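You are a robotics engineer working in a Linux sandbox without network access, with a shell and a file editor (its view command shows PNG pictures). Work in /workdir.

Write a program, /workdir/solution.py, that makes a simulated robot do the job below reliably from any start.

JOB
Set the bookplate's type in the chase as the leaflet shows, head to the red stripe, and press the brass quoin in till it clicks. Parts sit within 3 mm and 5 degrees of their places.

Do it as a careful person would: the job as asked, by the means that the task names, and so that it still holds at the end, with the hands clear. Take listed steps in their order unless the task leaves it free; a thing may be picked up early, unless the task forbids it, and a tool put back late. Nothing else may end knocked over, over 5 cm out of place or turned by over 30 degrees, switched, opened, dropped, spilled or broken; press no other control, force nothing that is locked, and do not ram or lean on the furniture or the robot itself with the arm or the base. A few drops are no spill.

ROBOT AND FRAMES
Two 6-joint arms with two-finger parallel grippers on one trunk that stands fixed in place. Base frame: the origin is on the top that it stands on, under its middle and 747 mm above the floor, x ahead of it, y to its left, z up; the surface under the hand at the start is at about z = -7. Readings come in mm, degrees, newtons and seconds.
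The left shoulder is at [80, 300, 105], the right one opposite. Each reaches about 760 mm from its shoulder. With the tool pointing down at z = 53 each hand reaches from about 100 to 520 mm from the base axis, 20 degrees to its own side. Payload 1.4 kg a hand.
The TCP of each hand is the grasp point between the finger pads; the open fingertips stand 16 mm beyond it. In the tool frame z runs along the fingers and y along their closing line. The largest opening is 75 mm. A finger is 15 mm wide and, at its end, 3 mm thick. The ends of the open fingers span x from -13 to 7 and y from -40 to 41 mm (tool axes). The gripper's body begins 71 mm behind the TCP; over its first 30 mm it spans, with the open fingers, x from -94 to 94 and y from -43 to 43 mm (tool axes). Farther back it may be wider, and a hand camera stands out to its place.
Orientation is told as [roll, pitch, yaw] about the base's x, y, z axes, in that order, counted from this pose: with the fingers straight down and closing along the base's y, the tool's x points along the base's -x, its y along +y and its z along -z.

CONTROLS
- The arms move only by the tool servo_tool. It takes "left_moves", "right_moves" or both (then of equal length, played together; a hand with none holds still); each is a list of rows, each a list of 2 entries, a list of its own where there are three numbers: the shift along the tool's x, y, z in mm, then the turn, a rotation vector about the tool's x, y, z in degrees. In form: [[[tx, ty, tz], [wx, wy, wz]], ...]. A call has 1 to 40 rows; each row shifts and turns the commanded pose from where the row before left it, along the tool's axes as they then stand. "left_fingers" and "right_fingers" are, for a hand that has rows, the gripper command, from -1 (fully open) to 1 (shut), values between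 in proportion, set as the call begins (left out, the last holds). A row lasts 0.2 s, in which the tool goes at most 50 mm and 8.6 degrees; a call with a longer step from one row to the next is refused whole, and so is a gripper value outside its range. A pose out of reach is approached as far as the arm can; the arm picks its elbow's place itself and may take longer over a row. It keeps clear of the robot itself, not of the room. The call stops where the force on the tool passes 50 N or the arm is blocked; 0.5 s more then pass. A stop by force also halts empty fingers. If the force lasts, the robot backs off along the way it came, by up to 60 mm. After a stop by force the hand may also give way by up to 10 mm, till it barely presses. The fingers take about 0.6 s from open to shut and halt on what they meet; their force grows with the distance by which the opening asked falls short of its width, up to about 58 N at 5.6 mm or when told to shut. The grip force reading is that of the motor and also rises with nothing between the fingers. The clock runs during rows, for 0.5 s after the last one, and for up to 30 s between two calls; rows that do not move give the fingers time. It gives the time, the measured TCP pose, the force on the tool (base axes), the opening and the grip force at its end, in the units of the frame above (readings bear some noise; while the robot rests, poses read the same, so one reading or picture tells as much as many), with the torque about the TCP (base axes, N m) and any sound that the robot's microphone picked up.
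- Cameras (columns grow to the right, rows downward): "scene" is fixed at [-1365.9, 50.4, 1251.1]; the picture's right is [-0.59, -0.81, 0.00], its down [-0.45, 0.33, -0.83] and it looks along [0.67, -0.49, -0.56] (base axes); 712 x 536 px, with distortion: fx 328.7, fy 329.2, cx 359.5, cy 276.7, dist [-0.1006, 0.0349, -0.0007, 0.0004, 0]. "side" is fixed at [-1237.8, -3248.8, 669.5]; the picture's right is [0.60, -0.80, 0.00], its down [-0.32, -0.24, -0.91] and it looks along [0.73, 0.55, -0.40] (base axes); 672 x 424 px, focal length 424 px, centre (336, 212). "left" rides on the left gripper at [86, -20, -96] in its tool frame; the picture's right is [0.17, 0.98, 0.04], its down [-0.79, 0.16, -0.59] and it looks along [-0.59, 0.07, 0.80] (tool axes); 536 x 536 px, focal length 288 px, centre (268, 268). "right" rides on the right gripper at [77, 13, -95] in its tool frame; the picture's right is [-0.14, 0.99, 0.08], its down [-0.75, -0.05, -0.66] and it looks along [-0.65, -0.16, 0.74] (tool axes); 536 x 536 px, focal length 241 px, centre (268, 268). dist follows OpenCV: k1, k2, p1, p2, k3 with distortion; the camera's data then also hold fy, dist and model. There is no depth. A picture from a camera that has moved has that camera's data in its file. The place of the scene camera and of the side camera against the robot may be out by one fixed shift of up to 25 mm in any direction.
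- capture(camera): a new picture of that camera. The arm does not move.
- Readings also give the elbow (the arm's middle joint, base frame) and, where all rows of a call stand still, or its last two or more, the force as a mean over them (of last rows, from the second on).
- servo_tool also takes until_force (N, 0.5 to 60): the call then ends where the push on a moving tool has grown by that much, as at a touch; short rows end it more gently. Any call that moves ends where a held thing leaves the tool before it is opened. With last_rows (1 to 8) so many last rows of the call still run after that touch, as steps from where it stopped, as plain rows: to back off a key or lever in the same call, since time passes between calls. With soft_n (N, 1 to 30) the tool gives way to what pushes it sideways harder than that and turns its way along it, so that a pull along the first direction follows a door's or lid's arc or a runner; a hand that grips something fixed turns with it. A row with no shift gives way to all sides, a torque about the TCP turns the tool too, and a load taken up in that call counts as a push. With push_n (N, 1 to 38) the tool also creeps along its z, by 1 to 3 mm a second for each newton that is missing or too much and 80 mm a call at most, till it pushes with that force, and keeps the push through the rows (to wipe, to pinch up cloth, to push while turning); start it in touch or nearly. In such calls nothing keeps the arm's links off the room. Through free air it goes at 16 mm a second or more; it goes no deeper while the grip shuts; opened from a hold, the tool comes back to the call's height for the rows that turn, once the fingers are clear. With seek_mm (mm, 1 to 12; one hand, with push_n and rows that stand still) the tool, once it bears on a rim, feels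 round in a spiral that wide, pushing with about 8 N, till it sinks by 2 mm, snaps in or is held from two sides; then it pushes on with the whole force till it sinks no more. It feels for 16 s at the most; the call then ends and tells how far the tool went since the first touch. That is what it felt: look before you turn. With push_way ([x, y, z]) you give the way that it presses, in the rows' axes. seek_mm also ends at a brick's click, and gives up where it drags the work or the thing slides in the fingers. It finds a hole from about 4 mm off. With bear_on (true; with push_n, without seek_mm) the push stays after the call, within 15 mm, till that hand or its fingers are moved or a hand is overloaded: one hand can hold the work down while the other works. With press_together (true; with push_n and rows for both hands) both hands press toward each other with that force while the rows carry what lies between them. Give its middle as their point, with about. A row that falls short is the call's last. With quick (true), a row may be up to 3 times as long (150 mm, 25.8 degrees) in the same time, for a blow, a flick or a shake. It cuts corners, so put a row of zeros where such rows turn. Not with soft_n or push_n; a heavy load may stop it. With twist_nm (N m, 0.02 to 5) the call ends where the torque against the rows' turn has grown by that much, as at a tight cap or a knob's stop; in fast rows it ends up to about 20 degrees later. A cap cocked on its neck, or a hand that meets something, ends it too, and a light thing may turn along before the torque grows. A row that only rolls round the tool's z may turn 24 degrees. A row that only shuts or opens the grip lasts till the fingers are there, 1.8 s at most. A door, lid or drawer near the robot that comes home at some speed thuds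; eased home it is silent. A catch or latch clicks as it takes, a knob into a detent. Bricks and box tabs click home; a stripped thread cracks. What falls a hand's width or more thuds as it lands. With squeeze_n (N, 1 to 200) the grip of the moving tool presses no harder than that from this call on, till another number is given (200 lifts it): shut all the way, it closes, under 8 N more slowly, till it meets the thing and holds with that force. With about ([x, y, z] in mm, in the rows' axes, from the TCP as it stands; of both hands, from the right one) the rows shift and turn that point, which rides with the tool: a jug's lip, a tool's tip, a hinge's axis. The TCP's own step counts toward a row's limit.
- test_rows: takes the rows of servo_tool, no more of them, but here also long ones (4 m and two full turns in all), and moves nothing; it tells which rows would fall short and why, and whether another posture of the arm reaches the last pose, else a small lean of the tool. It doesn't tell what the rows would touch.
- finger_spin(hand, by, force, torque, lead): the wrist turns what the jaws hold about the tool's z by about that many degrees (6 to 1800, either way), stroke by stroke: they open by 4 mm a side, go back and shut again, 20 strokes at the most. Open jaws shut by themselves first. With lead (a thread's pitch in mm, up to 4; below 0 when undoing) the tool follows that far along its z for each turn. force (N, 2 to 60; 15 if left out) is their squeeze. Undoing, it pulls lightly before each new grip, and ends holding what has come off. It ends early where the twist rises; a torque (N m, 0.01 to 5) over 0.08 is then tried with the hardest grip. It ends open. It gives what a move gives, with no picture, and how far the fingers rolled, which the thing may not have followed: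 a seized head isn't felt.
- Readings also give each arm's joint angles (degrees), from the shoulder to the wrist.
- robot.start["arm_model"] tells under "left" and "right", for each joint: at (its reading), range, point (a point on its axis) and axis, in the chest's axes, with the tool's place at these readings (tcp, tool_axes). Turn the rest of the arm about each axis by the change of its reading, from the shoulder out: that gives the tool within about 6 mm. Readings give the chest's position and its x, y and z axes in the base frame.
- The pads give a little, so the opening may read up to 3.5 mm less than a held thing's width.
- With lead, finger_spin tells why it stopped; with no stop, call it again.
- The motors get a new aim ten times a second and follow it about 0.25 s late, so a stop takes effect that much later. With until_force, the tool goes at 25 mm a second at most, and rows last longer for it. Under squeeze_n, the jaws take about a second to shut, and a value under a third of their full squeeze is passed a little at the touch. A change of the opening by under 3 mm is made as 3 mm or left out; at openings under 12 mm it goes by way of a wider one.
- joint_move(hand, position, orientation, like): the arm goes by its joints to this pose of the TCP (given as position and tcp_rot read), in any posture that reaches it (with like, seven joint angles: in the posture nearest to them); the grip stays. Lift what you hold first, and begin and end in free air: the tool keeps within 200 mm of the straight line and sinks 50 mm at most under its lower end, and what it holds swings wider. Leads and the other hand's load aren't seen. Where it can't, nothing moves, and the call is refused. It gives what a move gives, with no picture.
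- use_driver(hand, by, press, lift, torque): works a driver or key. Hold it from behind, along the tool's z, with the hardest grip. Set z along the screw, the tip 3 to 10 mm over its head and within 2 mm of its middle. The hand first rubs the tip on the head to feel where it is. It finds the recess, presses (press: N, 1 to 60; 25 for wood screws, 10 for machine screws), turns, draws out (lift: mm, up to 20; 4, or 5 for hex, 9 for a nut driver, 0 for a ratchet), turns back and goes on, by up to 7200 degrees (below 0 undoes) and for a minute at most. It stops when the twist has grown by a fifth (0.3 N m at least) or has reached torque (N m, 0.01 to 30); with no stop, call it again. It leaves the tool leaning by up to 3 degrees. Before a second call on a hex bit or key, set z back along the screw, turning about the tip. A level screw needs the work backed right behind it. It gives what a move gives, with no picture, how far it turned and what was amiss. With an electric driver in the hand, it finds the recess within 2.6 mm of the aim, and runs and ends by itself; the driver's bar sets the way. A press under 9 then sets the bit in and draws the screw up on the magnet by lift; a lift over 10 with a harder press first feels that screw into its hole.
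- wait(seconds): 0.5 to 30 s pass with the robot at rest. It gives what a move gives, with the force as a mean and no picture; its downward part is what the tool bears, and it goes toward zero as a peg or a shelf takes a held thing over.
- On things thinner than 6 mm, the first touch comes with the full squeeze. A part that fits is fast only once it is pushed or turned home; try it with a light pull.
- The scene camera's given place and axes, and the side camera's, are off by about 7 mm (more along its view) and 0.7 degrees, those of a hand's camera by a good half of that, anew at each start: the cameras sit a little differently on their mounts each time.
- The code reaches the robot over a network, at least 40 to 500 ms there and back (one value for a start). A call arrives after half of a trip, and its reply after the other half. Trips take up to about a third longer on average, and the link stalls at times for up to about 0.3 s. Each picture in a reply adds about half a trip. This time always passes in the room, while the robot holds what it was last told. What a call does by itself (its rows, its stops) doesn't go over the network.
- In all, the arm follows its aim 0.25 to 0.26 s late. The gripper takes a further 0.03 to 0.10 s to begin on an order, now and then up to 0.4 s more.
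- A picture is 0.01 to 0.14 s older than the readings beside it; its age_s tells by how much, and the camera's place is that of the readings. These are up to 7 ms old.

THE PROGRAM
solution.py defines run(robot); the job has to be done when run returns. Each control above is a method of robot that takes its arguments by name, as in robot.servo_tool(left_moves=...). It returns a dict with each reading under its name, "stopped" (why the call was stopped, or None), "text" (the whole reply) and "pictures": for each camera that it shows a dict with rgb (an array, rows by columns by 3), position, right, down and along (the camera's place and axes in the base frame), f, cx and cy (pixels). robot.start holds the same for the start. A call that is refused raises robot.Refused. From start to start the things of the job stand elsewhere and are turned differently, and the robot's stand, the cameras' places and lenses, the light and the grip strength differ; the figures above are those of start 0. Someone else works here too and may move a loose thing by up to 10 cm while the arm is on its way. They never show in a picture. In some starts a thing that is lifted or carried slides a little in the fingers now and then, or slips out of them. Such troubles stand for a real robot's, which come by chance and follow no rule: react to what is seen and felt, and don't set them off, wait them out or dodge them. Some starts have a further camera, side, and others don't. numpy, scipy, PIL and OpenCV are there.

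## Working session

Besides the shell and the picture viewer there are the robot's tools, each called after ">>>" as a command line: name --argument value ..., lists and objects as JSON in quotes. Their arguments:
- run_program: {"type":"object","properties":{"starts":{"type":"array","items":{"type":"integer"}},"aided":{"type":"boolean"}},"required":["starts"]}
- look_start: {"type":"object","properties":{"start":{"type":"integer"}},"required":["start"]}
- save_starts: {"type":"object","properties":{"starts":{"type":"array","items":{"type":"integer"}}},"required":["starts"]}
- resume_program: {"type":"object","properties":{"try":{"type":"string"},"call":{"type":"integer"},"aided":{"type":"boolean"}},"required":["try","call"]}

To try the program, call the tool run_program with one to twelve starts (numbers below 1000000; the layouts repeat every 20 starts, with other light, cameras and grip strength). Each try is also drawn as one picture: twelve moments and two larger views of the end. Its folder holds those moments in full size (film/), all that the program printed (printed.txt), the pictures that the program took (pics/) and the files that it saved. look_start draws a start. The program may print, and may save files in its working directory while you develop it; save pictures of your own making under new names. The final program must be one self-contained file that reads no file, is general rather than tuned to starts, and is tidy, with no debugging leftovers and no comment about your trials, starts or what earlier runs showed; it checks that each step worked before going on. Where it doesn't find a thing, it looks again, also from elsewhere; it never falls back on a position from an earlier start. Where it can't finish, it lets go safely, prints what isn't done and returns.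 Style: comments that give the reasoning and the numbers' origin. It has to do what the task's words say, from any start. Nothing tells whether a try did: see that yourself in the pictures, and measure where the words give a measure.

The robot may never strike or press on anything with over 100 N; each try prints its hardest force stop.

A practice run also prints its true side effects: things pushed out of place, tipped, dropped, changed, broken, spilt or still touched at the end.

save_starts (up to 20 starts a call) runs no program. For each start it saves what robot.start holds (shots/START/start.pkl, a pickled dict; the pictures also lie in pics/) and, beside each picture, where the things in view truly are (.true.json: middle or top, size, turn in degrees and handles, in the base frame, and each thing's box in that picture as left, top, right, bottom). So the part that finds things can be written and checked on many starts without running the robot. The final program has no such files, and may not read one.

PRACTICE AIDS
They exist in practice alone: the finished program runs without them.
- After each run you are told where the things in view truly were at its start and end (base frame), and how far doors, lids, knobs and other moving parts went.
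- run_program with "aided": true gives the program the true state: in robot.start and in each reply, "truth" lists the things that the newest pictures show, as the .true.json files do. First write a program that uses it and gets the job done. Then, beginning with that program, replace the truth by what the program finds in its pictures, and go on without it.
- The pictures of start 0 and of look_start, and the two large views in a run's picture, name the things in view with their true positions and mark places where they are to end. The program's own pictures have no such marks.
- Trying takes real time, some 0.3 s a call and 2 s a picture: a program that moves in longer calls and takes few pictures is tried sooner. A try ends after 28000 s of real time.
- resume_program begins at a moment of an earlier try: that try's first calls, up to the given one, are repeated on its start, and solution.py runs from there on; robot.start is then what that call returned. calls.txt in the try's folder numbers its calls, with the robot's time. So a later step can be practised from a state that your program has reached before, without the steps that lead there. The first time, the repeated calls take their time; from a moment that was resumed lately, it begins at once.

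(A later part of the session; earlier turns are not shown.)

```bash
cd /workdir; cat dev/src/90_job*
```

```text
# ======================================================================================
# Looking about, taking parts and putting them down
# ======================================================================================

# Postures of the left arm (mirrored for the right) from which its camera sees its half of the
# mat. The hand stays high and near its own foot, where nothing tall stands.
SURVEY = np.array([[10, -20, 100, 85, 15, 85], [20, -20, 100, 85, -15, 85], [-10, -30, 115, 85, -30, 105],
                   [-30, 5, 87, 85, 0, 10], [-35, -10, 92, 85, 0, -80], [-20, -30, 112, 85, 30, -110],
                   [0, -25, 112, 85, 0, 0], PARKED])


def hover_for(thing):
    """How far over its grip the hand is clear of a part; a strip on its end needs more than the others."""
    return max(HOVER, 0.75 * np.ptp(thing.corners[:, 2]))


class Hands:
    """Both arms, of which one works at a time while the other is parked."""

    def __init__(self, robot):
        self.arms = [Arm(robot, side) for side in SIDE]
        self.room = self.stock = None
        self.in_hand = self.width = self.taken_from = None  # of the held part
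        self.trying, self.shunned = np.eye(4), []  # the tool pose now being worked at, and those that went wrong

    def tour(self):
        """Each arm's views from the survey postures."""
        surveys = []
        for arm in self.arms:
            surveys.append([])
            for posture in arm.mirrored(SURVEY):
                arm.travel([posture], FULL_OPENING)
                surveys[-1].append(arm.snap())
        return surveys

    def survey(self):
        """Calibrate both arms on the mat's ruling, and find everything."""
        for arm in self.arms:
            arm.travel([arm.mirrored(PARKED)], FULL_OPENING)
        surveys = [views + [arm.first_view] for arm, views in zip(self.arms, self.tour())]
        calibrate(self.arms, surveys)
        views = [view for views in surveys for view in views if view.on_grid]
        self.room = Room(views, self.arm.grid)
        self.stock = Stock(views, self.room.leaflet)
        for arm, views in zip(self.arms, surveys): [keep(self, view, arm) for view in views]  #D

    def look(self):
        view = self.arm.look()
        self.room.take_in(view)
        if self.stock.held:
            self.see_held(view)
        keep(self, view, self.arm)  #D
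        return view

    def see_held(self, view):
        """Follow the part in the fingers. Between them it can slide two ways and pivot."""
        held = self.stock.held
        pose, others = self.arm.pose @ self.in_hand, self.stock.screens(but=held)
        if not self.grips():
            raise Trouble(f"the {held.kind.name} has left the fingers")
        free = abs(self.in_hand[1, :3]) < 0.7
        stayed = fit_edges([view], held.shape, pose, [0.3] * 3 + [0.5] * 3 + [0], 2, others)
        guess = search_edges([view], held.shape, pose, np.r_[8 * free, 20 * ~free], others)
        slid = fit_edges([view], held.shape, guess, np.r_[0.3 + free, 0.5 + 2 * ~free, 0], 3, others)
        # One camera judges distance poorly, so a slip counts only if it also shows across the picture.
        points = held.shape.pieces[:, 0][view.shows(carry(pose, held.shape.pieces[:, 0]))]
        pixels = norm(view.project(carry(slid.pose, points)) - view.project(carry(pose, points)))
        if slid.score > stayed.score + 0.08 or stayed.score < 0.45: say('  slip', to_vector(inv(pose) @ slid.pose).round(1), stayed.score, slid.score, pixels.mean(), self.arm.opening)  #D
        if slid.score > stayed.score + 0.12 and pixels.sum() > 2.5 * len(pixels):
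            self.in_hand = inv(self.arm.pose) @ slid.pose
        held.pose = self.arm.pose @ self.in_hand

    def grips(self):
        return -4 < self.arm.opening - self.width < 5  # the pads give a little; a part held aslant seems wider

    def look_round(self, spot, sides=3):
        """Views of a spot from several sides, as far as the arms can get there."""
        tools = np.array([flat(*spot[:2], 15, yaw) @ TOOL_DOWN @ turn(1, tilt) @ shift(z=-far)
                          for yaw in range(0, 360, 20) for tilt in (-15, 0, 15, 30, 45) for far in (90, 130, 180)])
        views, planner = [], self.planner()
        prices = np.array([planner.price(arm, tools, FULL_OPENING) + tools[:, 2, 3] / 100 for arm in self.arms])
        eyes = np.array([(tools @ arm.mount)[:, :3, 3] for arm in self.arms])
        while len(views) < sides and prices.min() < 6:
            changed = prices + [[arm is not self.arm] for arm in self.arms]
            a, t = np.unravel_index(changed.argmin(), prices.shape)
            with contextlib.suppress(NoWay):
                self.go(self.arms[a], tools[t], FULL_OPENING)
                views.append(self.look())
            prices += 5 * np.exp(-(norm(eyes[..., :2] - eyes[a, t, :2]) / 100) ** 2)
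        return views

    def search(self):
        """Look for missing parts: over the whole bench from afar, then from near, place by place."""
        stock = self.stock
        self.park()
        views = []
        for arm, own in zip(self.arms, self.tour()):
            for view in own:
                arm.locate(view)
            views += own
        stock.update(views, np.r_[BENCH.mean(0), 0], norm(np.ptp(BENCH, axis=0)) / 2)
        for spot in [*stock.lumps, *level_grid(BENCH + [[110], [0]], 200, 0).reshape(-1, 3)]:
            if not stock.missing:
                return
            if views := self.look_round(spot, 2):
                stock.update(views, spot, 160)
        raise Trouble(f"the {stock.missing[0].name} cannot be found")

    # ---------------------------------------------------------------- moving

    def planner(self, but=None):
        self.room.settle(self.stock)
        return Planner(self.arms, self.room, self.stock, self.shunned, but)

    def travel(self, posture, opening=None):
        arm, held = self.arm, self.stock.held
        load = carry(self.in_hand, held.kind.body.pieces[::3, 0]) if held else np.zeros((0, 3))
        arm.travel(self.planner().route(arm, posture, arm.opening if opening is None else opening, load), opening)

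    def park(self):
        self.travel(self.arm.mirrored(PARKED))

    def go(self, arm, pose, opening=None, above=0.0):
        """Bring a hand to a pose, or to so far above it; the other arm makes way first."""
        if arm is not self.arm:
            self.park()
            self.arm = arm
        self.trying = pose
        self.travel(arm.model.posture(raised(pose, above)), opening)

    def steer(self, point, goal, **how):
        """Move a frame that rides with the tool to a goal. Up to a degree of lean is left as it is:
        so small a turn would be lost in the wrist's play, and the fingers would then miss."""
        lean = to_vector(self.arm.pose @ point @ inv(goal))[3:5]
        if norm(lean) < 1:
            goal = shift(*goal[:3, 3]) @ from_vector([0, 0, 0, *lean, 0]) @ shift(*-goal[:3, 3]) @ goal
        self.arm.move(goal @ inv(point), **how)

    def take(self, thing, hold, width):
        """From hovering over a part: look once more on the way down, grip it and lift it."""
        arm, stock = self.arm, self.stock
        self.steer(inv(hold), raised(thing.pose, 24))
        fit = fit_lying([self.look()], thing.shape, thing.pose, stock.screens(but=thing), reach=6)
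        if fit.score < 0.3:
            raise Trouble(f"the {thing.kind.name} is no longer under the hand")
        self.steer(inv(hold), fit.pose, step=6, exact=True)
        arm.fingers(0)
        self.width, self.taken_from = width, fit.pose
        if not self.grips():
            raise Trouble(f"the fingers did not close on the {thing.kind.name}")
        # The fingers have centred and squared the part; along them it lies where it did.
        self.look()
        slip = to_vector(inv(arm.pose) @ fit.pose @ hold)
        self.in_hand = from_vector(slip * [1, 0, 1, 0, 1, 0]) @ inv(hold)
        say('took', thing.kind.name, fit.score, slip.round(1), arm.opening - width)  #D
        stock.loose.remove(thing)
        stock.held = thing
        arm.move(raised(arm.pose, HOVER))
        axis = abs(self.in_hand[1, :3]).argmax()
        roll = np.degrees(np.arcsin(self.in_hand[2, axis] * np.sign(self.in_hand[1, axis])))
        if abs(roll) > 3:  # taken aslant, it may have righted itself between the fingers, or stuck
            view, spread = arm.look(), [0.5] * 3 + [1] * 3 + [0]
            self.in_hand = max(about_pad(turn(0, np.linspace(0, -roll, 4))) @ self.in_hand,
                               key=lambda way: fit_edges([view], thing.shape, arm.pose @ way, spread, 2).score)
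            say('  roll', roll, '->', np.degrees(np.arcsin(self.in_hand[2, axis] * np.sign(self.in_hand[1, axis]))))  #D

    def let_go(self, spare):
        """Open the fingers by so much beyond the part, and lift the hand off it."""
        hover, self.stock.held = hover_for(self.stock.held), None
        self.arm.fingers(self.width + spare)
        self.arm.move(raised(self.arm.pose, 16), step=4)
        self.arm.move(raised(self.arm.pose, hover - 20))

    def put_down(self, poses, extra=0.0):
        """Set the held part on the mat, at the cheapest of these poses (each at an `extra` price),
        and leaning a little if the hand finds that easier."""
        arm, thing, poses, leans = self.arm, self.stock.held, np.array(poses), np.array([0, -7, 7, -15, 15])
        tools = poses @ inv(self.in_hand) @ about_pad(turn(1, leans))[:, None]
        tools[..., 2, 3] = -(tools[..., 2, :3] @ carry(self.in_hand, thing.shape.pieces[:, 0]).T).min(-1)
        prices = self.planner().price(arm, raised(tools, 3), self.width + 10) + extra
        prices += abs(leans[:, None]) * lean_price(thing.kind, poses)
        best = cheapest(prices, f"put the {thing.kind.name} down")
        say('put', prices[best], best)  #D
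        pose, tool = poses[best[1]], tools[best]
        self.go(arm, tool, above=HOVER)
        if self.stock.strangers(self.look(), pose[:3, 3], thing.kind.size[0] / 2 + 25):
            raise Trouble(f"something lies where the {thing.kind.name} was to go")
        arm.move(raised(tool, 6))
        arm.move(raised(tool, -1), step=3, slack=12)
        thing.pose = pose
        self.stock.loose.append(thing)
        self.let_go(10)

    def put_aside(self):
        """Lay the held part on a free spot nearby, upright if the grip allows."""
        kind = self.stock.held.kind
        stops = self.planner().stops(kind, kind.stands())
        self.put_down(stops, norm(stops[:, :3, 3] - self.arm.pose[:3, 3]) / 300 - 2 * stops[:, 2, 2])

    def shove(self, thing, hold, stop):
        self.arm.move(thing.pose @ hold, step=6, exact=True)
        self.stock.loose.remove(thing)
        self.arm.move(stop @ hold, step=5)
        self.arm.move(raised(stop @ hold, HOVER))
        self.stock.update(self.look_round(stop[:3, 3], 2), stop[:3, 3], 120)

    def plan(self, things, goals, by_mat):
        """The next step for the first of these parts that has one."""
        for thing in things[:-1]:
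            with contextlib.suppress(NoWay):
                return self.planner(but=thing).next_step(thing, goals, by_mat)
        return self.planner(but=things[-1]).next_step(things[-1], goals, by_mat)

    def bring_on(self, things, goals, by_mat=False):
        """Take one of these parts a step toward the goal poses. True if it is now held as it has to be set."""
        step = self.plan(things, goals, by_mat)
        if step.price > 2:  # perhaps only because little has been seen of the room there
            self.look_round(step.thing.middle, 2)
            step = self.plan(things, goals, by_mat)
        thing, before = step.thing, step.thing.pose
        self.go(step.arm, before @ step.hold, step.opening, above=hover_for(thing))
        view = self.look()
        self.stock.see_loose(view, thing)
        if not self.stock.see_head([view], thing):
            self.stock.see_head(self.look_round(thing.middle), thing)
            thing.lead += 0.1  # more looks would tell no more
            return False
        if self.stock.strangers(view, thing.middle, 100) or max(apart(before, thing.pose)) > 6:
            return False  # things lie otherwise than the plan had them
        if not step.opening:
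            self.shove(thing, step.hold, step.stop)
            return False
        self.take(thing, step.hold, step.width)
        if step.stop is not None:
            self.put_down([step.stop])
        return step.stop is None

    def back_off(self):
        """After a trouble: get the hand into free air, and empty."""
        arm, stock = self.arm, self.stock
        if stock.held and not self.grips():
            stock.held = None
        low = HOVER + 12 - carry(arm.pose, PAD)[2]
        if low > 10 and not stock.held:
            arm.fingers(arm.opening + 6, slack=30)
        arm.lift(max(low, 12))
        if stock.held:
            self.put_aside()


# ======================================================================================
# Setting the forme
# ======================================================================================

DIPS = {"reglet": (4, 0), "bar": (4, 10), "quoin": (6, 0)}  # the tilt and roll with which the long parts enter


class Job(Hands):
    PATIENCE = 14  # troubles that are put up with

    def near_place(self, slot, x, y, z, tilt=0.0, roll=0.0):
        """A part's pose at an offset from its place. `tilt` lowers its left end, `roll` its foot side."""
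        return self.stock.chase.pose @ shift(*slot.place + [x, y, z]) @ turn(1, -tilt) @ turn(0, roll)

    def guide(self, slot, *offset, step=3.0, slack=14.0, exact=False):
        """Bring the held part to an offset from its place."""
        self.steer(self.in_hand, self.near_place(slot, *offset), step=step, slack=slack, exact=exact)

    def check(self, slot):
        """Look where the held part is, as an offset from its place."""
        self.stock.see_chase(self.look())
        say('  at', self.stock.offset(slot, self.stock.held.pose).round(1), 'lag', (self.arm.lag @ self.stock.chase.pose[:3, :3]).round(1))  #D
        return self.stock.offset(slot, self.stock.held.pose)

    def line_up(self, slot, x, y, z, tilt=0.0, roll=0.0, within=3.0):
        for _ in range(3):
            self.guide(slot, x, y, z, tilt, roll, step=6, exact=within < 2)
            if norm((self.check(slot)[:3] - [x, y, z]) * [1, 1, 0.5]) < within:
                return

    def set_block(self, slot, x, y, top, wall):
        """Down beside its neighbour and then against it. A line's last block has no room for that on
        the floor, so it meets its neighbour above the wall and slides down along it."""
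        level = wall + 4 if slot.closes_line else 3
        self.line_up(slot, x, y, top)
        self.guide(slot, x, y, level, step=5)
        self.guide(slot, -3.5, y, level)
        self.guide(slot, -2.5, y, -3)

    def dip_in(self, slot, y, wall):
        """A long part has a millimetre to spare at each end, less than the arm can be sure of. So it dips
        its left end in, feels the left wall with it, and comes down level along that."""
        tilt, roll = DIPS[slot.kind.name]
        level = wall + slot.kind.size[1] / 2 * np.sin(np.radians(roll))
        self.guide(slot, 3, y, level + 0.5, tilt, roll)
        self.guide(slot, -3.5, y, level + 0.5, tilt, roll)
        self.guide(slot, -3, y, level - 4, 0, roll)
        self.check(slot)  #D

    def set_strip(self, slot, ahead, y, top, wall):
        """Above the walls a strip first sweeps the line before it to the head. Then it backs off, since
        a finger needs 3 to 5 mm there. The bar has only 5.5 mm to the shoulders: it enters leaning
        back, which keeps the finger off the type, and then slides down along them."""
        self.line_up(slot, 0, y, top)
        self.guide(slot, 0, y, wall + 4, step=5)
        self.guide(slot, 0, 3, wall + 4, step=2)
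        for other in ahead:
            other.thing.pose = self.stock.chase.pose @ shift(*other.place)
        tilt, roll = DIPS[slot.kind.name]
        y = -3.2 if roll else -7
        self.guide(slot, 0, y, wall + 4)
        self.line_up(slot, 3, y, wall + 9, tilt, roll, within=1.8)
        self.dip_in(slot, y, wall)
        self.guide(slot, -2, -7.5, wall - 3, 0, roll)
        self.guide(slot, -1, -7.5, wall - 5)
        self.guide(slot, -1, -7, -3)

    def set_quoin(self, slot, top, wall):
        """Its tapered foot finds the way between bar and wall. It is then pressed harder and harder,
        by aiming deeper and deeper, till it is heard; the last depth makes about 40 N."""
        y = (self.stock.offset(self.stock.slots[-2])[1] - 1.5) / 2  # the middle of the pocket, which is 1.5 mm wider
        self.arm.heard = ""
        self.line_up(slot, 3, y, top, *DIPS["quoin"], within=1.2)
        self.dip_in(slot, y, wall)
        self.guide(slot, -1, y, 2)
        for depth in (5, 10, 15, 20, 24):
            z = self.check(slot)[2]
            if z > wall - 3 and depth > 10:
                break
            self.guide(slot, -0.5, y, z - depth, step=2, slack=32)
            say('  press', depth, self.arm.robot.last[self.arm.side + '_ft_force'], 'snap' in self.arm.heard)  #D
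            if "snap" in self.arm.heard or "click" in self.arm.heard:
                return self.guide(slot, -0.5, y, -2)
        raise Trouble("the quoin did not click")

    def set_in(self, slot):
        stock, kind = self.stock, slot.kind
        wall, top = stock.chase.rim - stock.chase.floor, stock.chase.type_top - stock.chase.floor + 5
        beside = [other for other in stock.filled if other.line == slot.line]
        ahead = [other for other in stock.filled if other.line == slot.line - 1]
        # It comes down 4 mm from its neighbour, and 8 mm from the line before, where a finger needs room.
        x = 4 + (stock.extent(beside)[1][0] - slot.place[0] + kind.size[0] / 2 if beside else -1)
        y = -8 + (stock.extent(ahead)[0][1] - slot.place[1] - kind.size[1] / 2 if ahead else 0)
        self.go(self.arm, stock.chase.pose @ shift(*slot.place + [x, y, 0]) @ inv(self.in_hand), above=top + 12)
        self.check(slot)
        if kind.ink:
            self.set_block(slot, x, y, top, wall)
        elif kind.name == "quoin":
            self.set_quoin(slot, top, wall)
        else:
            self.set_strip(slot, ahead, y + 3, top, wall)
        x, y, z, _, _, yaw = self.check(slot)
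        if z > wall / 2:
            raise Trouble(f"the {kind.name} did not go down")
        slot.thing = stock.held
        slot.thing.pose = stock.chase.pose @ flat(*slot.place + [x, y, 0], yaw)
        self.let_go(3.5 if kind.name == "bar" else 5.5)
        self.see_forme(slot)

    def see_forme(self, slot):
        """Look at the slot's line, and at the one before if that may have been pushed."""
        first = slot.line - (not slot.kind.ink)
        if astray := self.stock.see_set([self.look()], [other for other in self.stock.filled if other.line >= first]):
            raise Trouble(f"the {astray[0].kind.name} does not stand as it was set")

    def push_home(self, slot):
        """Push a strip toward the head with the shut fingers. They lean back so that their ends
        touch first, low down, where the push cannot tip it over."""
        stock = self.stock
        slot.pushes += 1
        x, y = stock.offset(slot)[:2]
        spot = slot.place + [x, -slot.kind.size[1] / 2 - 2.8, min(9, 0.6 * slot.kind.size[1])]
        turns, planner = pushing_turns([13, 7, 0]), self.planner()
        tools = stock.chase.pose @ shift(*spot + [0, y - 4, 0]) @ turns
        prices = np.array([planner.price(arm, tools, 0, in_chase=True) + 0.5 * (arm is not self.arm) for arm in self.arms])
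        a, t = cheapest(prices - 15 * turns[:, 1, 2], f"push the {slot.kind.name} home")
        say('push', slot.kind.name, self.arms[a].side, t, prices.min())  #D

        def tips_to(y, z, step=12.0):
            self.steer(shift(*PAD), stock.chase.pose @ shift(*spot + [0, y, z]) @ turns[t] @ shift(*PAD), step=step)

        self.go(self.arms[a], tools[t], 0, above=40)
        stock.see_chase(self.look())
        tips_to(y - 4, 22)
        stock.see_chase(self.look())
        tips_to(y - 4, 0, step=5)
        tips_to(3, 0, step=2)
        self.look(); say('  pushed', (self.arm.lag @ stock.chase.pose[:3, :3]).round(1), (inv(stock.chase.pose) @ self.arm.pose @ shift(*PAD))[:3, 3] - spot)  #D
        slot.thing.pose = stock.chase.pose @ shift(*slot.place + [x, 0, 0])
        tips_to(-4, 0, step=4)
        tips_to(-4, 42)
        self.arm.fingers(50)
        self.see_forme(slot)

    def advance(self):
        """Do the next thing that the state of the forme calls for. False once nothing is left."""
        stock = self.stock
        empty = [slot for slot in stock.slots if not slot.thing]
        if not empty:
            return False
        index = stock.slots.index(empty[0])
        slot, before = empty[0], stock.slots[index - 1]
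        for later in stock.slots[index:]:
            if later.thing:  # set after a part that has since gone astray, so it has to come out again
                stock.loose.append(later.thing)
                later.thing = None
        in_the_way = [thing for thing in stock.loose if stock.chase.covers(thing.middle)]
        goals = [self.near_place(slot, 0, 0, 0), self.near_place(slot, 3, -5, 0, *DIPS.get(slot.kind.name, ()))]
        if stock.missing:
            self.search()
        elif in_the_way:
            self.bring_on(sorted(in_the_way, key=lambda thing: -thing.middle[2]), goals, by_mat=True)
        elif before.kind.name in ("reglet", "bar") and stock.offset(before)[1] < -1.2 - 0.4 * before.pushes:
            self.push_home(before)  # a gap that outlasts the pushing is more likely an error of sight
        else:
            things = [thing for thing in stock.loose if thing.kind is slot.kind]
            if self.bring_on(sorted(things, key=lambda thing: -thing.score), goals):
                self.set_in(slot)
        return True

    def recover(self, trouble):
        spot = (carry(self.arm.pose, PAD) if trouble.spot is None else trouble.spot) * [1, 1, 0]
        self.shunned.append(self.trying)
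        self.back_off()
        self.stock.update(self.look_round(spot), spot, 160)

    def inspect(self):
        """Measure the locked forme from two sides, and tell what is not within 3 mm and 5 degrees of its place."""
        stock = self.stock
        astray = stock.see_set(self.look_round(stock.chase.pose[:3, 3], 2), stock.slots)
        for slot in stock.slots:
            offset = stock.offset(slot)
            if slot in astray or norm(offset[:3]) > 3 or norm(offset[3:]) > 5:
                print(f"Not done: the {slot.kind.name} in line {slot.line + 1} does not seem to be at its place.")

    def work(self):
        troubles, upset, steps = 0, None, collections.Counter()
        while True:
            try:
                if not self.stock:
                    self.survey()
                elif upset:
                    self.recover(upset)
                elif not self.advance():
                    self.inspect()
                    return self.park()
                upset = None
                steps[len(self.stock.filled)] += 1
                if steps[len(self.stock.filled)] % 10 == 0:  # no part needs so many
                    raise Trouble("the work makes no headway")
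            except Trouble as trouble:
                say('Trouble', trouble, [f.name for f in traceback.extract_tb(trouble.__traceback__)][1:])  #D
                troubles, upset = troubles + 1, trouble
                if troubles > 7: raise  #D
                if troubles > self.PATIENCE:
                    raise

    def give_up(self, trouble):
        """Empty the hand and draw it back, as far as that can still be done, and tell what is left."""
        left = [slot.kind.name for slot in self.stock.slots if not slot.thing] if self.stock else sum(FORME, [])
        print(f"Not done, because {trouble}. Still to be set: {', '.join(left) or 'nothing'}.")
        if self.stock:
            for action in (self.back_off, lambda: self.stock.held and self.put_down([self.taken_from]), self.park):
                with contextlib.suppress(Trouble):
                    action()


def run(robot):
    robot = Spy(robot)  #D
    job = Job(robot)
    try:
        job.work()
    except Trouble as trouble:
        job.give_up(trouble)
```

```bash
cd /workdir; cat dev/src/80_room* dev/src/85_plan*
```

```text
# ======================================================================================
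# Where there is room. The leaflet is found by its outline. Bottles, bookends, cloth and
# walls are all paler than the mat: they are where most views see something pale.
# ======================================================================================

ROOM = np.array([[-200.0, -720.0], [860.0, 800.0]])
FOOT_PLATE = centred(86, 216, 22)  # under each arm


def cells_of(points, table, step):
    """Index into a 2-D or 3-D table over the room."""
    index = ((points[..., :table.ndim] - np.r_[ROOM[0], 0][:table.ndim]) / step + 0.5).astype(int)
    return tuple(np.moveaxis(np.clip(index, 0, np.array(table.shape) - 1), -1, 0))


def is_grey(hues):
    """Neither as orange as the bench nor as green as the other mat."""
    return (hues.sum(-1) < 0.3) & (hues @ [-1, 1] < 0.25)


def bare_mat(view, grid):
    """The corners of those quarters of the mat's cells of which the view shows both ruled sides."""
    ruling = np.zeros(view.rgb.shape[:2], np.uint8)
    cv2.polylines(ruling, list(np.int32(view.pieces[is_grey(view.piece_hues - view.tint)].round())), False, 1, 3)
    crossings, ways = np.array(list(itertools.product(itertools.product(range(-18, 19), repeat=2),
                                                      itertools.product((-0.5, 0.5), repeat=2)))).swapaxes(0, 1)

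    def in_quarters(shares):
        return (crossings[:, None] + ways[:, None] * shares) * GRID_PITCH @ grid[:3, :2].T + grid[:3, 3]

    seen = True
    for side in np.eye(2):
        points = in_quarters(np.outer(np.linspace(0.2, 1, 5), side))
        seen &= (sample(ruling, view.project(points)) * view.shows(points)).sum(1) >= 4
    return in_quarters([[0, 0], [1, 0], [1, 1], [0, 1]])[seen]


def foreignness(view, quarters):
    """How likely each pixel shows something that stands on the bench: 0 for wood, the green mat, and the grey
    mat as far as it goes on from its ruled quarters without an edge; 1 for what is paler than that; else 0.6."""
    small = cv2.resize(cv2.medianBlur(view.rgb, 9), None, fx=0.25, fy=0.25, interpolation=cv2.INTER_AREA)
    level, grey, square = np.log(small.mean(2, dtype=np.float32) + 20), is_grey(hue(small) - view.tint), np.ones((3, 3))
    ruled = np.zeros_like(level)
    for quarter in view.project(quarters):
        cv2.fillConvexPoly(ruled, np.int32(quarter - 1.5), 1, shift=2)
    smooth = grey & (view.open_sight[2::4, 2::4] > 0) & (cv2.morphologyEx(level, cv2.MORPH_GRADIENT, square) < 0.08)
    regions, count = ndimage.label(ndimage.binary_opening(smooth, square))
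    mat = np.float32(np.r_[0, ndimage.mean(ruled, regions, 1 + np.arange(count)) > 0.1][regions])
    total, weight = (sum(cv2.GaussianBlur(image, (0, 0), width) / width**2 for width in (3, 10, 40))
                     for image in (mat * level, mat))
    foreign = np.clip(0.6 + 2 * (level - total / (weight + 1e-20)), 0.6, 1) * grey * (1 - cv2.dilate(mat, square))
    return cv2.resize(foreign, tuple(view.size))


class Leaflet:
    """A board of 430 by 308 mm that leans back by 30 degrees. Its foot is a long pale edge that faces the robot."""

    BOARD = np.array([[-215, 154, 272], [-215, 0, 4.7], [215, 0, 4.7], [215, 154, 272]])
    DEPTH = 200  # with its prop

    def __init__(self, views, grid):
        outline = Shape()
        for (a, b), outward in zip(itertools.pairwise(self.BOARD), ((-1, 0, 0), (0, -1, 0), (1, 0, 0))):
            outline.line(a, b, [(0, -0.87, 0.5)] * 2, outward, step=12)

        def best_of(guesses):
            fits = [(fit_edges(views, outline.scaled(size), pose, [20, 8, 0, 0, 0, 3, 0.04], reach=16), size)
                    for pose, size in guesses]
            return max(fits, key=lambda pair: pair[0].score * (pair[0].count > 100))

        fit, size = best_of((pose, 0.9) for pose in self.pale_edges(views, grid))
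        fit, size = best_of((fit.pose @ shift(x), size) for x in range(-50, 51, 20) for size in (0.92, 1.02))
        # It may have caught on the printed frame, 10 mm inside either side.
        fit, size = best_of((fit.pose @ shift(x), size * fit.size + more) for x in (-5, 0, 5) for more in (0, 0.025, 0.05))
        say('leaflet', fit.score, size * fit.size, fit.pose[:2, 3], yaw_of(fit.pose))  #D
        if fit.score < 0.4:
            raise Trouble("the leaflet was not found")
        self.frame = fit.pose @ np.diag([size * fit.size] * 3 + [1])

    def pale_edges(self, views, grid):
        """Poses along the four clearest edges of the board's length, with grey in front and pale behind."""
        points = level_grid(BENCH + [[250, 0], [100, 0]], 5.0, self.BOARD[1, 2])
        pale = np.float32(from_above(views, points, lambda view: foreignness(view, bare_mat(view, grid)) ** 2))
        wood = np.float32(from_above(views, points, warmth))
        yaws, matches = np.arange(-150, -29, 3), []
        for yaw in yaws:
            behind, before = (cv2.line(np.zeros((91, 91), np.float32), *np.int32(45.5 + ends[:, 1::-1]), 1, 2)
                              for ends in carry(turn(2, yaw), [[[-42, y, 0], [42, y, 0]] for y in (2, -3)]))
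            matches.append((cv2.filter2D(pale, -1, behind - before) - cv2.filter2D(wood, -1, before)) / behind.sum())
        match, yaw = np.max(matches, axis=0), yaws[np.argmax(matches, axis=0)]
        peaks = np.argwhere(match == ndimage.maximum_filter(match, 21))
        return [flat(*points[i, j, :2], 0, yaw[i, j]) for i, j in peaks[np.argsort(-match[tuple(peaks.T)])[:4]]]

    def height_at(self, spots, margin):
        x, y, _ = np.moveaxis(carry(inv(self.frame), spots), -1, 0)
        height = np.interp(y + margin, self.BOARD[2:, 1], [0, self.BOARD[3, 2]]) * self.frame[2, 2]
        return height * (abs(x) < self.BOARD[3, 0] + margin) * (y < self.DEPTH + margin)

    def hides(self, point):
        """True behind the board, where its own pictures seem to lie when they are taken for things on the bench."""
        x, y, _ = carry(inv(self.frame), point)
        return y > 0 and abs(x) < self.BOARD[3, 0] + y

    def mask(self, view):
        """1 where the view shows the board."""
        edges = np.linspace(self.BOARD[:2], self.BOARD[:1:-1], 20)
        points = carry(self.frame, np.linspace(edges[:, 0], edges[:, 1], 20))
        ahead, mask = points[(points - view.eye) @ view.pose[:3, 2] > 10], np.zeros(view.rgb.shape[:2], np.float32)
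        return cv2.fillConvexPoly(mask, cv2.convexHull(np.int32(view.project(ahead))), 1) if len(ahead) else mask


class Room:
    STEP = 10.0

    def __init__(self, views, grid):
        self.grid, self.leaflet, self.spots = grid, Leaflet(views, grid), level_grid(ROOM, self.STEP, 0.0)
        self.levels = np.arange(30, 300, 20)  # from just over the parts, of which some are pale too
        self.air = self.spots[:, :, None] + np.outer(self.levels, [0, 0, 1])
        self.votes, self.voices = np.zeros((2, *self.air.shape[:3]), np.float32)
        self.ruled, self.known = np.zeros((2, *self.spots.shape[:2]), bool)
        self.cameras, self.open_mat, self.doubt = [], None, None
        for view in views:
            self.take_in(view)

    def take_in(self, view):
        """Let a view vote on every cell of air that it shows, unless a like view has done so."""
        if not view.on_grid or any(max(np.divide(apart(view.pose, pose), (60, 20))) < 1 for pose in self.cameras):
            return
        quarters = bare_mat(view, self.grid)
        if len(quarters) < 6:
            return
        self.cameras.append(view.pose)
        self.ruled[cells_of(quarters, self.ruled, self.STEP)] = True
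        shown = view.shows(self.air)
        pixels = tuple(np.int32(view.project(self.air[shown]) + 0.5).T[::-1])
        # Against the leaflet nothing can be told.
        voice = (1 - self.leaflet.mask(view)[pixels]) * np.minimum(300 / norm(self.air[shown] - view.eye), 1) ** 2
        self.voices[shown] += voice
        self.votes[shown] += voice * foreignness(view, quarters)[pixels]

    def settle(self, stock):
        """Work out for each cell of air how likely it is taken up, with a soft rim of about 20 mm."""
        self.known |= stock.chase.covers(self.spots, 15)
        for thing in stock.lying:
            self.known |= thing.distance_to(self.spots) < 18
        for side in SIDE:
            self.known |= (abs(self.spots - foot_of(side))[..., :2] < FOOT_PLATE[1, :2] + 15).all(2)
        share = (self.votes + 0.13) / (self.voices + 0.25)  # what no view shows comes out slightly doubtful
        solid = np.clip((share - 0.45) / 0.3, 0, 1) * ~self.known[..., None]
        solid = np.minimum.accumulate(solid, axis=2)  # nothing floats
        heights = np.arange(0, 400, self.STEP)
        solid = solid[..., abs(heights[:, None] - self.levels).argmin(1)] * (heights < 300)
        solid += 2 * (heights < self.leaflet.height_at(self.spots, 0)[..., None])
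        self.open_mat = ndimage.binary_closing(self.ruled, np.ones((12, 12))) & (solid[..., 0] < 0.3)
        # Window sills overhang the bench at wrist height, from 80 mm beyond the ruling's far and left ends.
        local = carry(inv(self.grid), self.spots)[..., :2]
        solid[(local > np.percentile(local[self.ruled], 98, axis=0) + 80).any(2), 9:] = 1
        for lump in stock.lumps:  # often only one flank of it was seen
            solid[norm(self.spots - lump) < 35, :5] += 0.3
        self.doubt = ndimage.gaussian_filter(np.float32(solid), 1.2)


# ======================================================================================
# Choosing grips and ways
# ======================================================================================

HOVER = 50.0  # a carried part's underside is this high: over the filled chase, which is 37 at most
SPARE = 16.0  # the fingers come down this much wider than the part
WRIST_MOTOR = corners((55, -30, -105), (100, 30, -40))  # it stands out ahead of the wrist; in the axes of its link
PAD = np.array([0.0, 0.0, TIP])  # midway between the fingers' ends


# One hand takes a part and brings it to a stop on the mat, or to the chase (stop: None). `hold` is the tool's
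# pose in the part's axes, `price` that of getting there. With an opening of 0 the shut fingers shove the part.
Step = collections.namedtuple("Step", "thing arm hold width opening stop price")


def cheapest(prices, what, spot=None):
    """The index of the lowest price."""
    if prices.min() == np.inf:
        raise NoWay(f"no way was found to {what}", spot)
    return np.unravel_index(prices.argmin(), prices.shape)


def lean_price(kind, poses):
    """For each degree by which a part leans when it is let go. Up to 15 it settles by itself, unless it is tall."""
    return np.where(abs(poses[:, 2, :3]) @ kind.size < 50, 0.04, 100)


def about_pad(lean):
    return shift(*PAD) @ lean @ shift(*-PAD)


def far_edge(z):
    """Tool x of the fingers' sloping edge, as found by touch. Their other edge is straight, at 7.5."""
    return -6.5 - 0.63 * (TIP - z)


def hand_points(opening):
    """Points on the hand's skin: those of the fingers, and those of body, camera and wrist."""
    slices = ((16, 2.8), (10, 3.8), (3, 5), (-5, 6.4), (-15, 8.7), (-32, 16))
    finger = [(x, y, z) for z, back in slices for x in np.linspace(far_edge(z), 7.5, 4) for y in (0, back)]
    hip = list(itertools.product((-58, -25, 8), [25], [-54]))
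    bulk = [*on_finger(hip, 1, opening), *on_finger(hip, -1, opening), (-80, 0, -62),
            *itertools.product((-94, -60, -25, 9), (-46, 0, 46), (-70, -100)),
            *itertools.product((50, 78, 106), (-40, 0, 40), (-84, -125)),
            *itertools.product((-76, -12), (-28, 28), (-140, -190))]
    return np.r_[on_finger(finger, 1, opening), on_finger(finger, -1, opening)], np.array(bulk, float)


class Grip:
    """A way to hold a part: the tool's pose in the part's axes, and the width between the fingers."""

    def __init__(self, point, beyond, axis, flip, tilt, width, for_setting=False):
        across = [turn(2, 90), turn(2, 0), turn(0, 90)][axis]
        self.pose = shift(*point) @ across @ TOOL_DOWN @ turn(2, flip) @ turn(1, tilt) @ shift(*[0, 0, beyond] - PAD)
        self.width, self.for_setting = width, for_setting


@functools.cache
def grips_for(kind):
    """In the chase a part is held by its head and foot faces, high up, where the fingers need
    least room beside it. Only to be shifted or turned on the mat, it is held round its middle."""
    low, high = kind.handle
    depth = {"reglet": 9.0, "bar": 7.5, "L": 8.0, "quoin": high[2] - low[2] - 2}.get(kind.name, 11.0)
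    outline = [(x, 0, z) for z in np.arange(-10, TIP + 1) for x in (far_edge(z), 0, 7.5)]
    grips = []
    for flip, tilt in itertools.product((0, 180), range(-16, 17, 8) if kind.name == "quoin" else range(-24, 25, 8)):
        corner = 0 if kind.ink else 7.5 * abs(np.sin(np.radians(tilt)))
        grip = Grip([0, 0, high[2] - depth + corner], 0, 1, flip, tilt, high[1] - low[1], for_setting=True)
        if kind.ink:  # lines are set from left to right, so the fingers must not stand out to the left
            points = carry(grip.pose, outline)
            grip.pose = shift(max(0, low[0] + 1 - points[points[:, 2] < high[2] + 1, 0].min())) @ grip.pose
        grips.append(grip)
    for axis, flip, tilt in itertools.product(range(3), (0, 180), np.arange(-180, 180, 7.5)):
        low, high = kind.bounds if axis == 2 else kind.handle
        by_tab = kind.name == "quoin" and axis < 2
        beyond = 2 if by_tab else 4 * abs(np.cos(np.radians(2 * tilt)))  # aslant, a finger's corner reaches deeper
        grip, off_body = Grip((low + high) / 2, beyond, axis, flip, tilt, high[axis] - low[axis]), 0
        if by_tab:  # the fingers keep 2 mm from the quoin's body, and about half of the tab between them
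            points = carry(grip.pose, outline)
            off_body = max(0, low[2] + 2 - points[(abs(points[:, :2]) < kind.size[:2] / 2 + 1).all(1), 2].min())
            grip.pose = shift(z=off_body) @ grip.pose
        if grip.width < 60 and off_body < 10:
            grips.append(grip)
    return grips


def pushing_turns(rolls):
    """Tool poses, about the ends of the shut fingers, for a push along y. With a roll over 10 degrees
    the ends touch first, since a finger's back slopes by that much."""
    return np.array([turn(0, roll) @ TOOL_DOWN @ turn(2, flip) @ turn(1, tilt) @ shift(*-PAD)
                     for roll in rolls for flip in (0, 180) for tilt in (0, -10, 10, -20, 20)])


class Planner:
    """Prices hand poses among the things as they now lie. A price of 1 is about one more grip."""

    STEP = 2.0

    def __init__(self, arms, room, stock, shunned, but=None):
        self.arms, self.room, self.shunned = arms, room, shunned
        solids = [(thing.corners, 3) for thing in stock.lying if thing is not but]
        solids += [(carry(stock.chase.pose, corners(*box)), 3) for box in stock.chase.shape.boxes]
        solids += [([[*spot[:2], 37]], 20) for spot in stock.lumps]
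        # The robot's own mast with its foot, and each arm's plate and column, as the pictures show them.
        solids += [([[0, 0, 30]], 62), ([[0, 0, 900]], 48)]
        for arm in arms:
            foot = (foot_of(arm.side) + arm.model.values[:3]) * [1, 1, 0]
            solids += [(foot + corners(*FOOT_PLATE), 3), ([foot + [0, 0, 150]], 60)]
        self.heights, leaflet = {}, room.leaflet.height_at(level_grid(ROOM, self.STEP, 0), margin=6)
        for arm, other in zip(arms, arms[::-1]):
            parked = carry(other.model.pose(other.mirrored(PARKED)), hand_points(FULL_OPENING)[1])
            self.heights[arm] = self.height_map(leaflet, solids + [(np.r_[parked, [foot_of(other.side)]], 50)])

    def height_map(self, ground, solids):
        table = np.zeros(ground.shape, np.float32)
        for points, margin in sorted(solids, key=lambda solid: np.max(solid[0], axis=0)[2]):
            points = np.array(points, float)
            hull = cv2.convexHull(np.int32((points[:, 1::-1] - ROOM[0, ::-1]) / self.STEP * 16))
            cv2.fillConvexPoly(table, hull, points[:, 2].max(), shift=4)
            cv2.polylines(table, [hull], True, points[:, 2].max(), round(2 * margin / self.STEP) - 1, shift=4)
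        return np.maximum(table, ground)

    def skin(self, arm, poses, joints, fingers, bulk):
        """For each pose: the fingers' least gap to what is known, that of the rest of the hand and
        the forearm, and the price of the doubt that they are in."""
        frames = link_poses(arm.side, joints)
        shoulder, elbow, pitch = (frame[:, None, :3, 3] for frame in frames[:3])
        forearm = pitch + (elbow - pitch) * np.linspace(-0.12, 0.5, 6)[:, None] - [0, 0, 35]
        hand, motor = (local @ frame[:, :3, :3].transpose(0, 2, 1) + frame[:, None, :3, 3]
                       for local, frame in ((np.r_[fingers, bulk], poses), (WRIST_MOTOR, frames[2])))
        points = np.concatenate([hand, forearm, motor], 1)
        gaps = points[..., 2] - self.heights[arm][cells_of(points, self.heights[arm], self.STEP)]
        # The robot halts a hand whose skin comes within about 25 mm of its own upper arm's axis.
        along = np.clip(((hand - shoulder) * (elbow - shoulder)).sum(2, keepdims=True) / UPPER_ARM**2, 0, 1)
        own_gap = norm(hand - shoulder - along * (elbow - shoulder)).min(1) - 28
        doubt = self.room.doubt[cells_of(points, self.room.doubt, Room.STEP)]
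        return (gaps[:, :len(fingers)].min(1), np.minimum(gaps[:, len(fingers):].min(1), own_gap),
                5 * doubt.max(1) + 10 * doubt.mean(1))

    def price(self, arm, poses, opening, in_chase=False):
        """The price of working at each of these poses, coming from above; infinite where it cannot be done."""
        shape, poses = poses.shape[:-2], poses.reshape(-1, 4, 4)
        prices = np.full(len(poses), np.inf)
        index = np.nonzero(poses[:, 2, 2] < -0.55)[0]
        joints = arm.model.posture(poses[index])
        room = np.minimum(joint_room(joints), joint_room(inverse(arm.side, shift(z=HOVER) @ forward(arm.side, joints))))
        index, joints, room = index[room > 4], joints[room > 4], room[room > 4]
        finger_gap, bulk_gap, doubt = self.skin(arm, poses[index], joints, *hand_points(opening))
        lean = np.degrees(np.arccos(np.minimum(-poses[index, 2, 2], 1)))
        price = doubt + (lean / (30 if in_chase else 50)) ** 2 + (5 / room) ** 2 + np.exp(-np.maximum(bulk_gap, 0) / 8)
        for pose in self.shunned:  # within about 25 mm and 25 degrees of what went wrong before
            price += 1.5 * np.exp(-(((poses[index] - pose) / [0.6, 0.6, 0.6, 25]) ** 2).sum((1, 2)))
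        prices[index] = np.where((in_chase | (finger_gap > 2)) & (bulk_gap > 4), price, np.inf)
        return prices.reshape(shape)

    def grip_prices(self, poses, grips, lean=np.eye(4), spare=SPARE, in_chase=False):
        """Prices by pose of the part, arm and grip. The tool is turned by `lean` about the fingers' ends."""
        widths = np.array([grip.width for grip in grips])
        tools = np.array(poses)[:, None] @ np.array([grip.pose @ about_pad(lean) for grip in grips])
        prices = np.zeros((len(poses), len(self.arms), len(grips)))
        for (i, arm), width in itertools.product(enumerate(self.arms), set(widths)):
            prices[:, i, widths == width] = self.price(arm, tools[:, widths == width], width + spare, in_chase)
        return prices

    def stops(self, kind, rests):
        """Poses for a part on the open mat, at places well apart that have room for it and the fingers."""
        heights = np.maximum(*self.heights.values())
        free = self.room.open_mat & (heights[cells_of(self.room.spots, heights, self.STEP)] == 0)
        space = ndimage.distance_transform_edt(free) * Room.STEP
        left, spots = space.copy(), []
        while left.max() > 35 and len(spots) < 18:
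            spots.append(self.room.spots[np.unravel_index(left.argmax(), left.shape)])
            left[norm(self.room.spots - spots[-1]) < 80] = 0
        poses = [flat(*spot, yaw) @ rest for rest in rests for spot in spots for yaw in range(0, 360, 30)]
        poses = [pose for pose in poses if space[cells_of(carry(pose, kind.body.pieces[:, 0]), space, Room.STEP)].min() > 18]
        if not poses:
            raise NoWay(f"the mat has no room for the {kind.name}")
        return np.array(poses)

    def shoves(self, thing):
        """Steps that shove a part about 60 mm along one of its own axes, over open mat."""
        level = min(thing.pose[:3, :2].T, key=lambda axis: abs(axis[2]))
        for yaw in np.degrees(np.arctan2(level[1], level[0])) + np.arange(0, 360, 90):
            frame = flat(*thing.middle[:2], 0, yaw)
            way, points = 70 * frame[:3, 1], carry(inv(frame), thing.corners)
            swept = thing.corners + np.linspace(0.2, 1, 12)[:, None, None] * way
            tools = []
            for tool in pushing_turns((13, -15, -30, -42)):
                fingers = carry(tool, hand_points(0)[0])
                lift = 3 - fingers[:, 2].min()
                ahead = fingers[fingers[:, 2] + lift < points[:, 2].max() + 4, 1].max()
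                tools.append(frame @ shift(0, points[:, 1].min() - ahead - 7, lift) @ tool)
            for arm, heights in self.heights.items():
                if not heights[cells_of(swept, heights, self.STEP)].any():
                    prices = np.maximum(*(self.price(arm, shift(*move) @ tools, 0) for move in (0 * way, way)))
                    hold = inv(thing.pose) @ tools[prices.argmin()]
                    yield Step(thing, arm, hold, 0, 0, shift(*way) @ thing.pose, prices.min())

    def ways_on(self, thing, last_prices):
        """Stops on the mat at which a part could be put down, turned or stood up, and taken anew; and by
        stop, arm and grip, the price from putting it down there to the end."""
        grips, rests = grips_for(thing.kind), thing.kind.stands()[:1 if thing.pose[2, 2] > 0.9 else None]
        stops = self.stops(thing.kind, rests)
        takes = puts = self.grip_prices(stops, grips)
        for lean in (-15, 15) if len(rests) > 1 else ():
            extra = abs(lean) * lean_price(thing.kind, stops)[:, None, None]
            puts = np.minimum(puts, self.grip_prices(stops, grips, turn(1, lean)) + extra)
        onward = last_prices
        for _ in range(3):
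            prices = puts + 1 + (takes + onward).min((1, 2), keepdims=True)
            onward = np.minimum(last_prices, prices.min(0))
        return stops, prices

    def next_step(self, thing, goals, by_mat):
        """The first step of the cheapest way to get a part, in one grip, through its goal poses:
        directly or by way of the mat."""
        kind, grips = thing.kind, grips_for(thing.kind)
        for_setting = np.array([grip.for_setting for grip in grips])
        # At a pinch a part is taken higher up, with the tool rolled a little, or with the fingers barely open
        # (priced as tighter still, which uses up the margin round things); but only to be put down again.
        most = 0 if kind.name == "quoin" else np.ptp(thing.corners[:, 2]) / 2 - 1.5
        ways = [(pose, min(lift, most), *way) for pose in [thing.pose, thing.pose @ turn(2, 180)][:1 + kind.either_way]
                for lift, *way in ((0, 0, SPARE, 0), (4, 0, SPARE, 0.5), (4, -12, SPARE, 1.5), (4, 12, SPARE, 1.5),
                                   (0, 0, 2, 2), (7, 0, 2, 3), (6, -24, SPARE, 4), (6, 24, SPARE, 4))]
        takes = np.array([self.grip_prices([raised(pose, lift)], grips, turn(0, roll), spare)[0]
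                          + np.where(for_setting & (extra > 0), np.inf, extra) for pose, lift, roll, spare, extra in ways])
        if takes.min() > 4:  # too far, or hemmed in
            shoves = [(step.price + self.grip_prices([step.stop], grips).min() + 3, step) for step in self.shoves(thing)]
            price, step = min(shoves, key=lambda pair: pair[0], default=(np.inf, None))
            say('shove', kind.name, price, takes.min())  #D
            if price < takes.min():
                return step
        stops = [None]
        ends = np.where(for_setting, self.grip_prices(goals, grips, in_chase=True).max(0, keepdims=True), np.inf)
        if by_mat or (takes.min(0) + ends).min() > 1.2:
            poses, prices = self.ways_on(thing, ends[0])
            stops, ends = [None, *poses], np.r_[ends + (np.inf if by_mat else 0), prices]
        totals = takes.min(0) + ends
        s, a, g = cheapest(totals, f"take the {kind.name}", thing.middle)
        thing.pose, lift, roll, spare, _ = ways[takes[:, a, g].argmin()]
        say('plan', kind.name, self.arms[a].side, totals.min(), 'take', takes[:, a, g].min(), stops[s][:2, 3] if s else 'goal', lift, roll, spare)  #D
        hold = inv(thing.pose) @ raised(thing.pose, lift) @ grips[g].pose @ about_pad(turn(0, roll))
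        width = grips[g].width
        return Step(thing, self.arms[a], hold, width, width + max(spare, 7), stops[s], takes[:, a, g].min())

    def route(self, arm, goal, opening, load):
        """Postures from here to a goal posture, over or round what is in the way. `load` is points on the held
        part, in the tool's axes. The moving arm sags and cuts corners, so it arches up where it can."""
        fingers, bulk = hand_points(opening)
        fingers = np.r_[fingers, load]

        def leg(a, b, arch):
            joints = np.linspace(a, b, 2 + int(max(abs(b - a) / [4, 5, 5, 8, 8, 12])))
            poses, true = forward(arm.side, joints), arm.model.pose(joints)
            lowest = (true[:, 2, :3] @ fingers.T).min(1) + true[:, 2, 3]
            even = np.linspace(lowest[0], lowest[-1], len(poses))
            ramp = 0.7 * norm(poses[:, None, :2, 3] - poses[[0, -1], :2, 3]).min(1)
            poses[:, 2, 3] += np.maximum(np.clip(arch, even, even + ramp) - lowest, 0)
            return inverse(arm.side, poses)[1:]

        def price(joints):
            finger_gap, bulk_gap, doubt = self.skin(arm, arm.model.pose(joints), joints, fingers, bulk)
            gap = np.minimum(finger_gap, bulk_gap)
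            faults = (gap < 0) | (joint_room(joints) < -1.5)
            return (0.04 + doubt + 3 * np.exp(-np.maximum(gap, 0) / 10) + 1e3 * faults).sum()

        start = inverse(arm.side, arm.aim)
        ends, ways = np.array([start, (start + goal) / 2, goal]), [[start, goal]]
        for reach, height in ((220, 100), (330, 100), (260, 170)):
            level = inverse(arm.side, shift(*foot_of(arm.side)[:2] + [reach, 0], height) @ turn(1, -10) @ TOOL_DOWN)[1:5]
            stops = [np.r_[swing, level, spin] for swing in (*ends[:, 0], ends[1, 0] / 2) for spin in ends[:, 5]]
            ways += [[start, stop, goal] for stop in stops] + [[start, stops[0], stops[8], goal]]
        best = min((np.concatenate([leg(a, b, arch) for a, b in itertools.pairwise(way)])
                    for way in ways for arch in (0, HOVER + 30)), key=price)
        if price(best) > 12: say('route', price(best), np.max(self.skin(arm, arm.model.pose(best), best, fingers, bulk)[2]))  #D
        self.last = best, self.skin(arm, arm.model.pose(best), best, fingers, bulk)  #D
        if price(best) > 1e3:
            raise NoWay(f"no free way was found for the {arm.side} arm")
        return best
```

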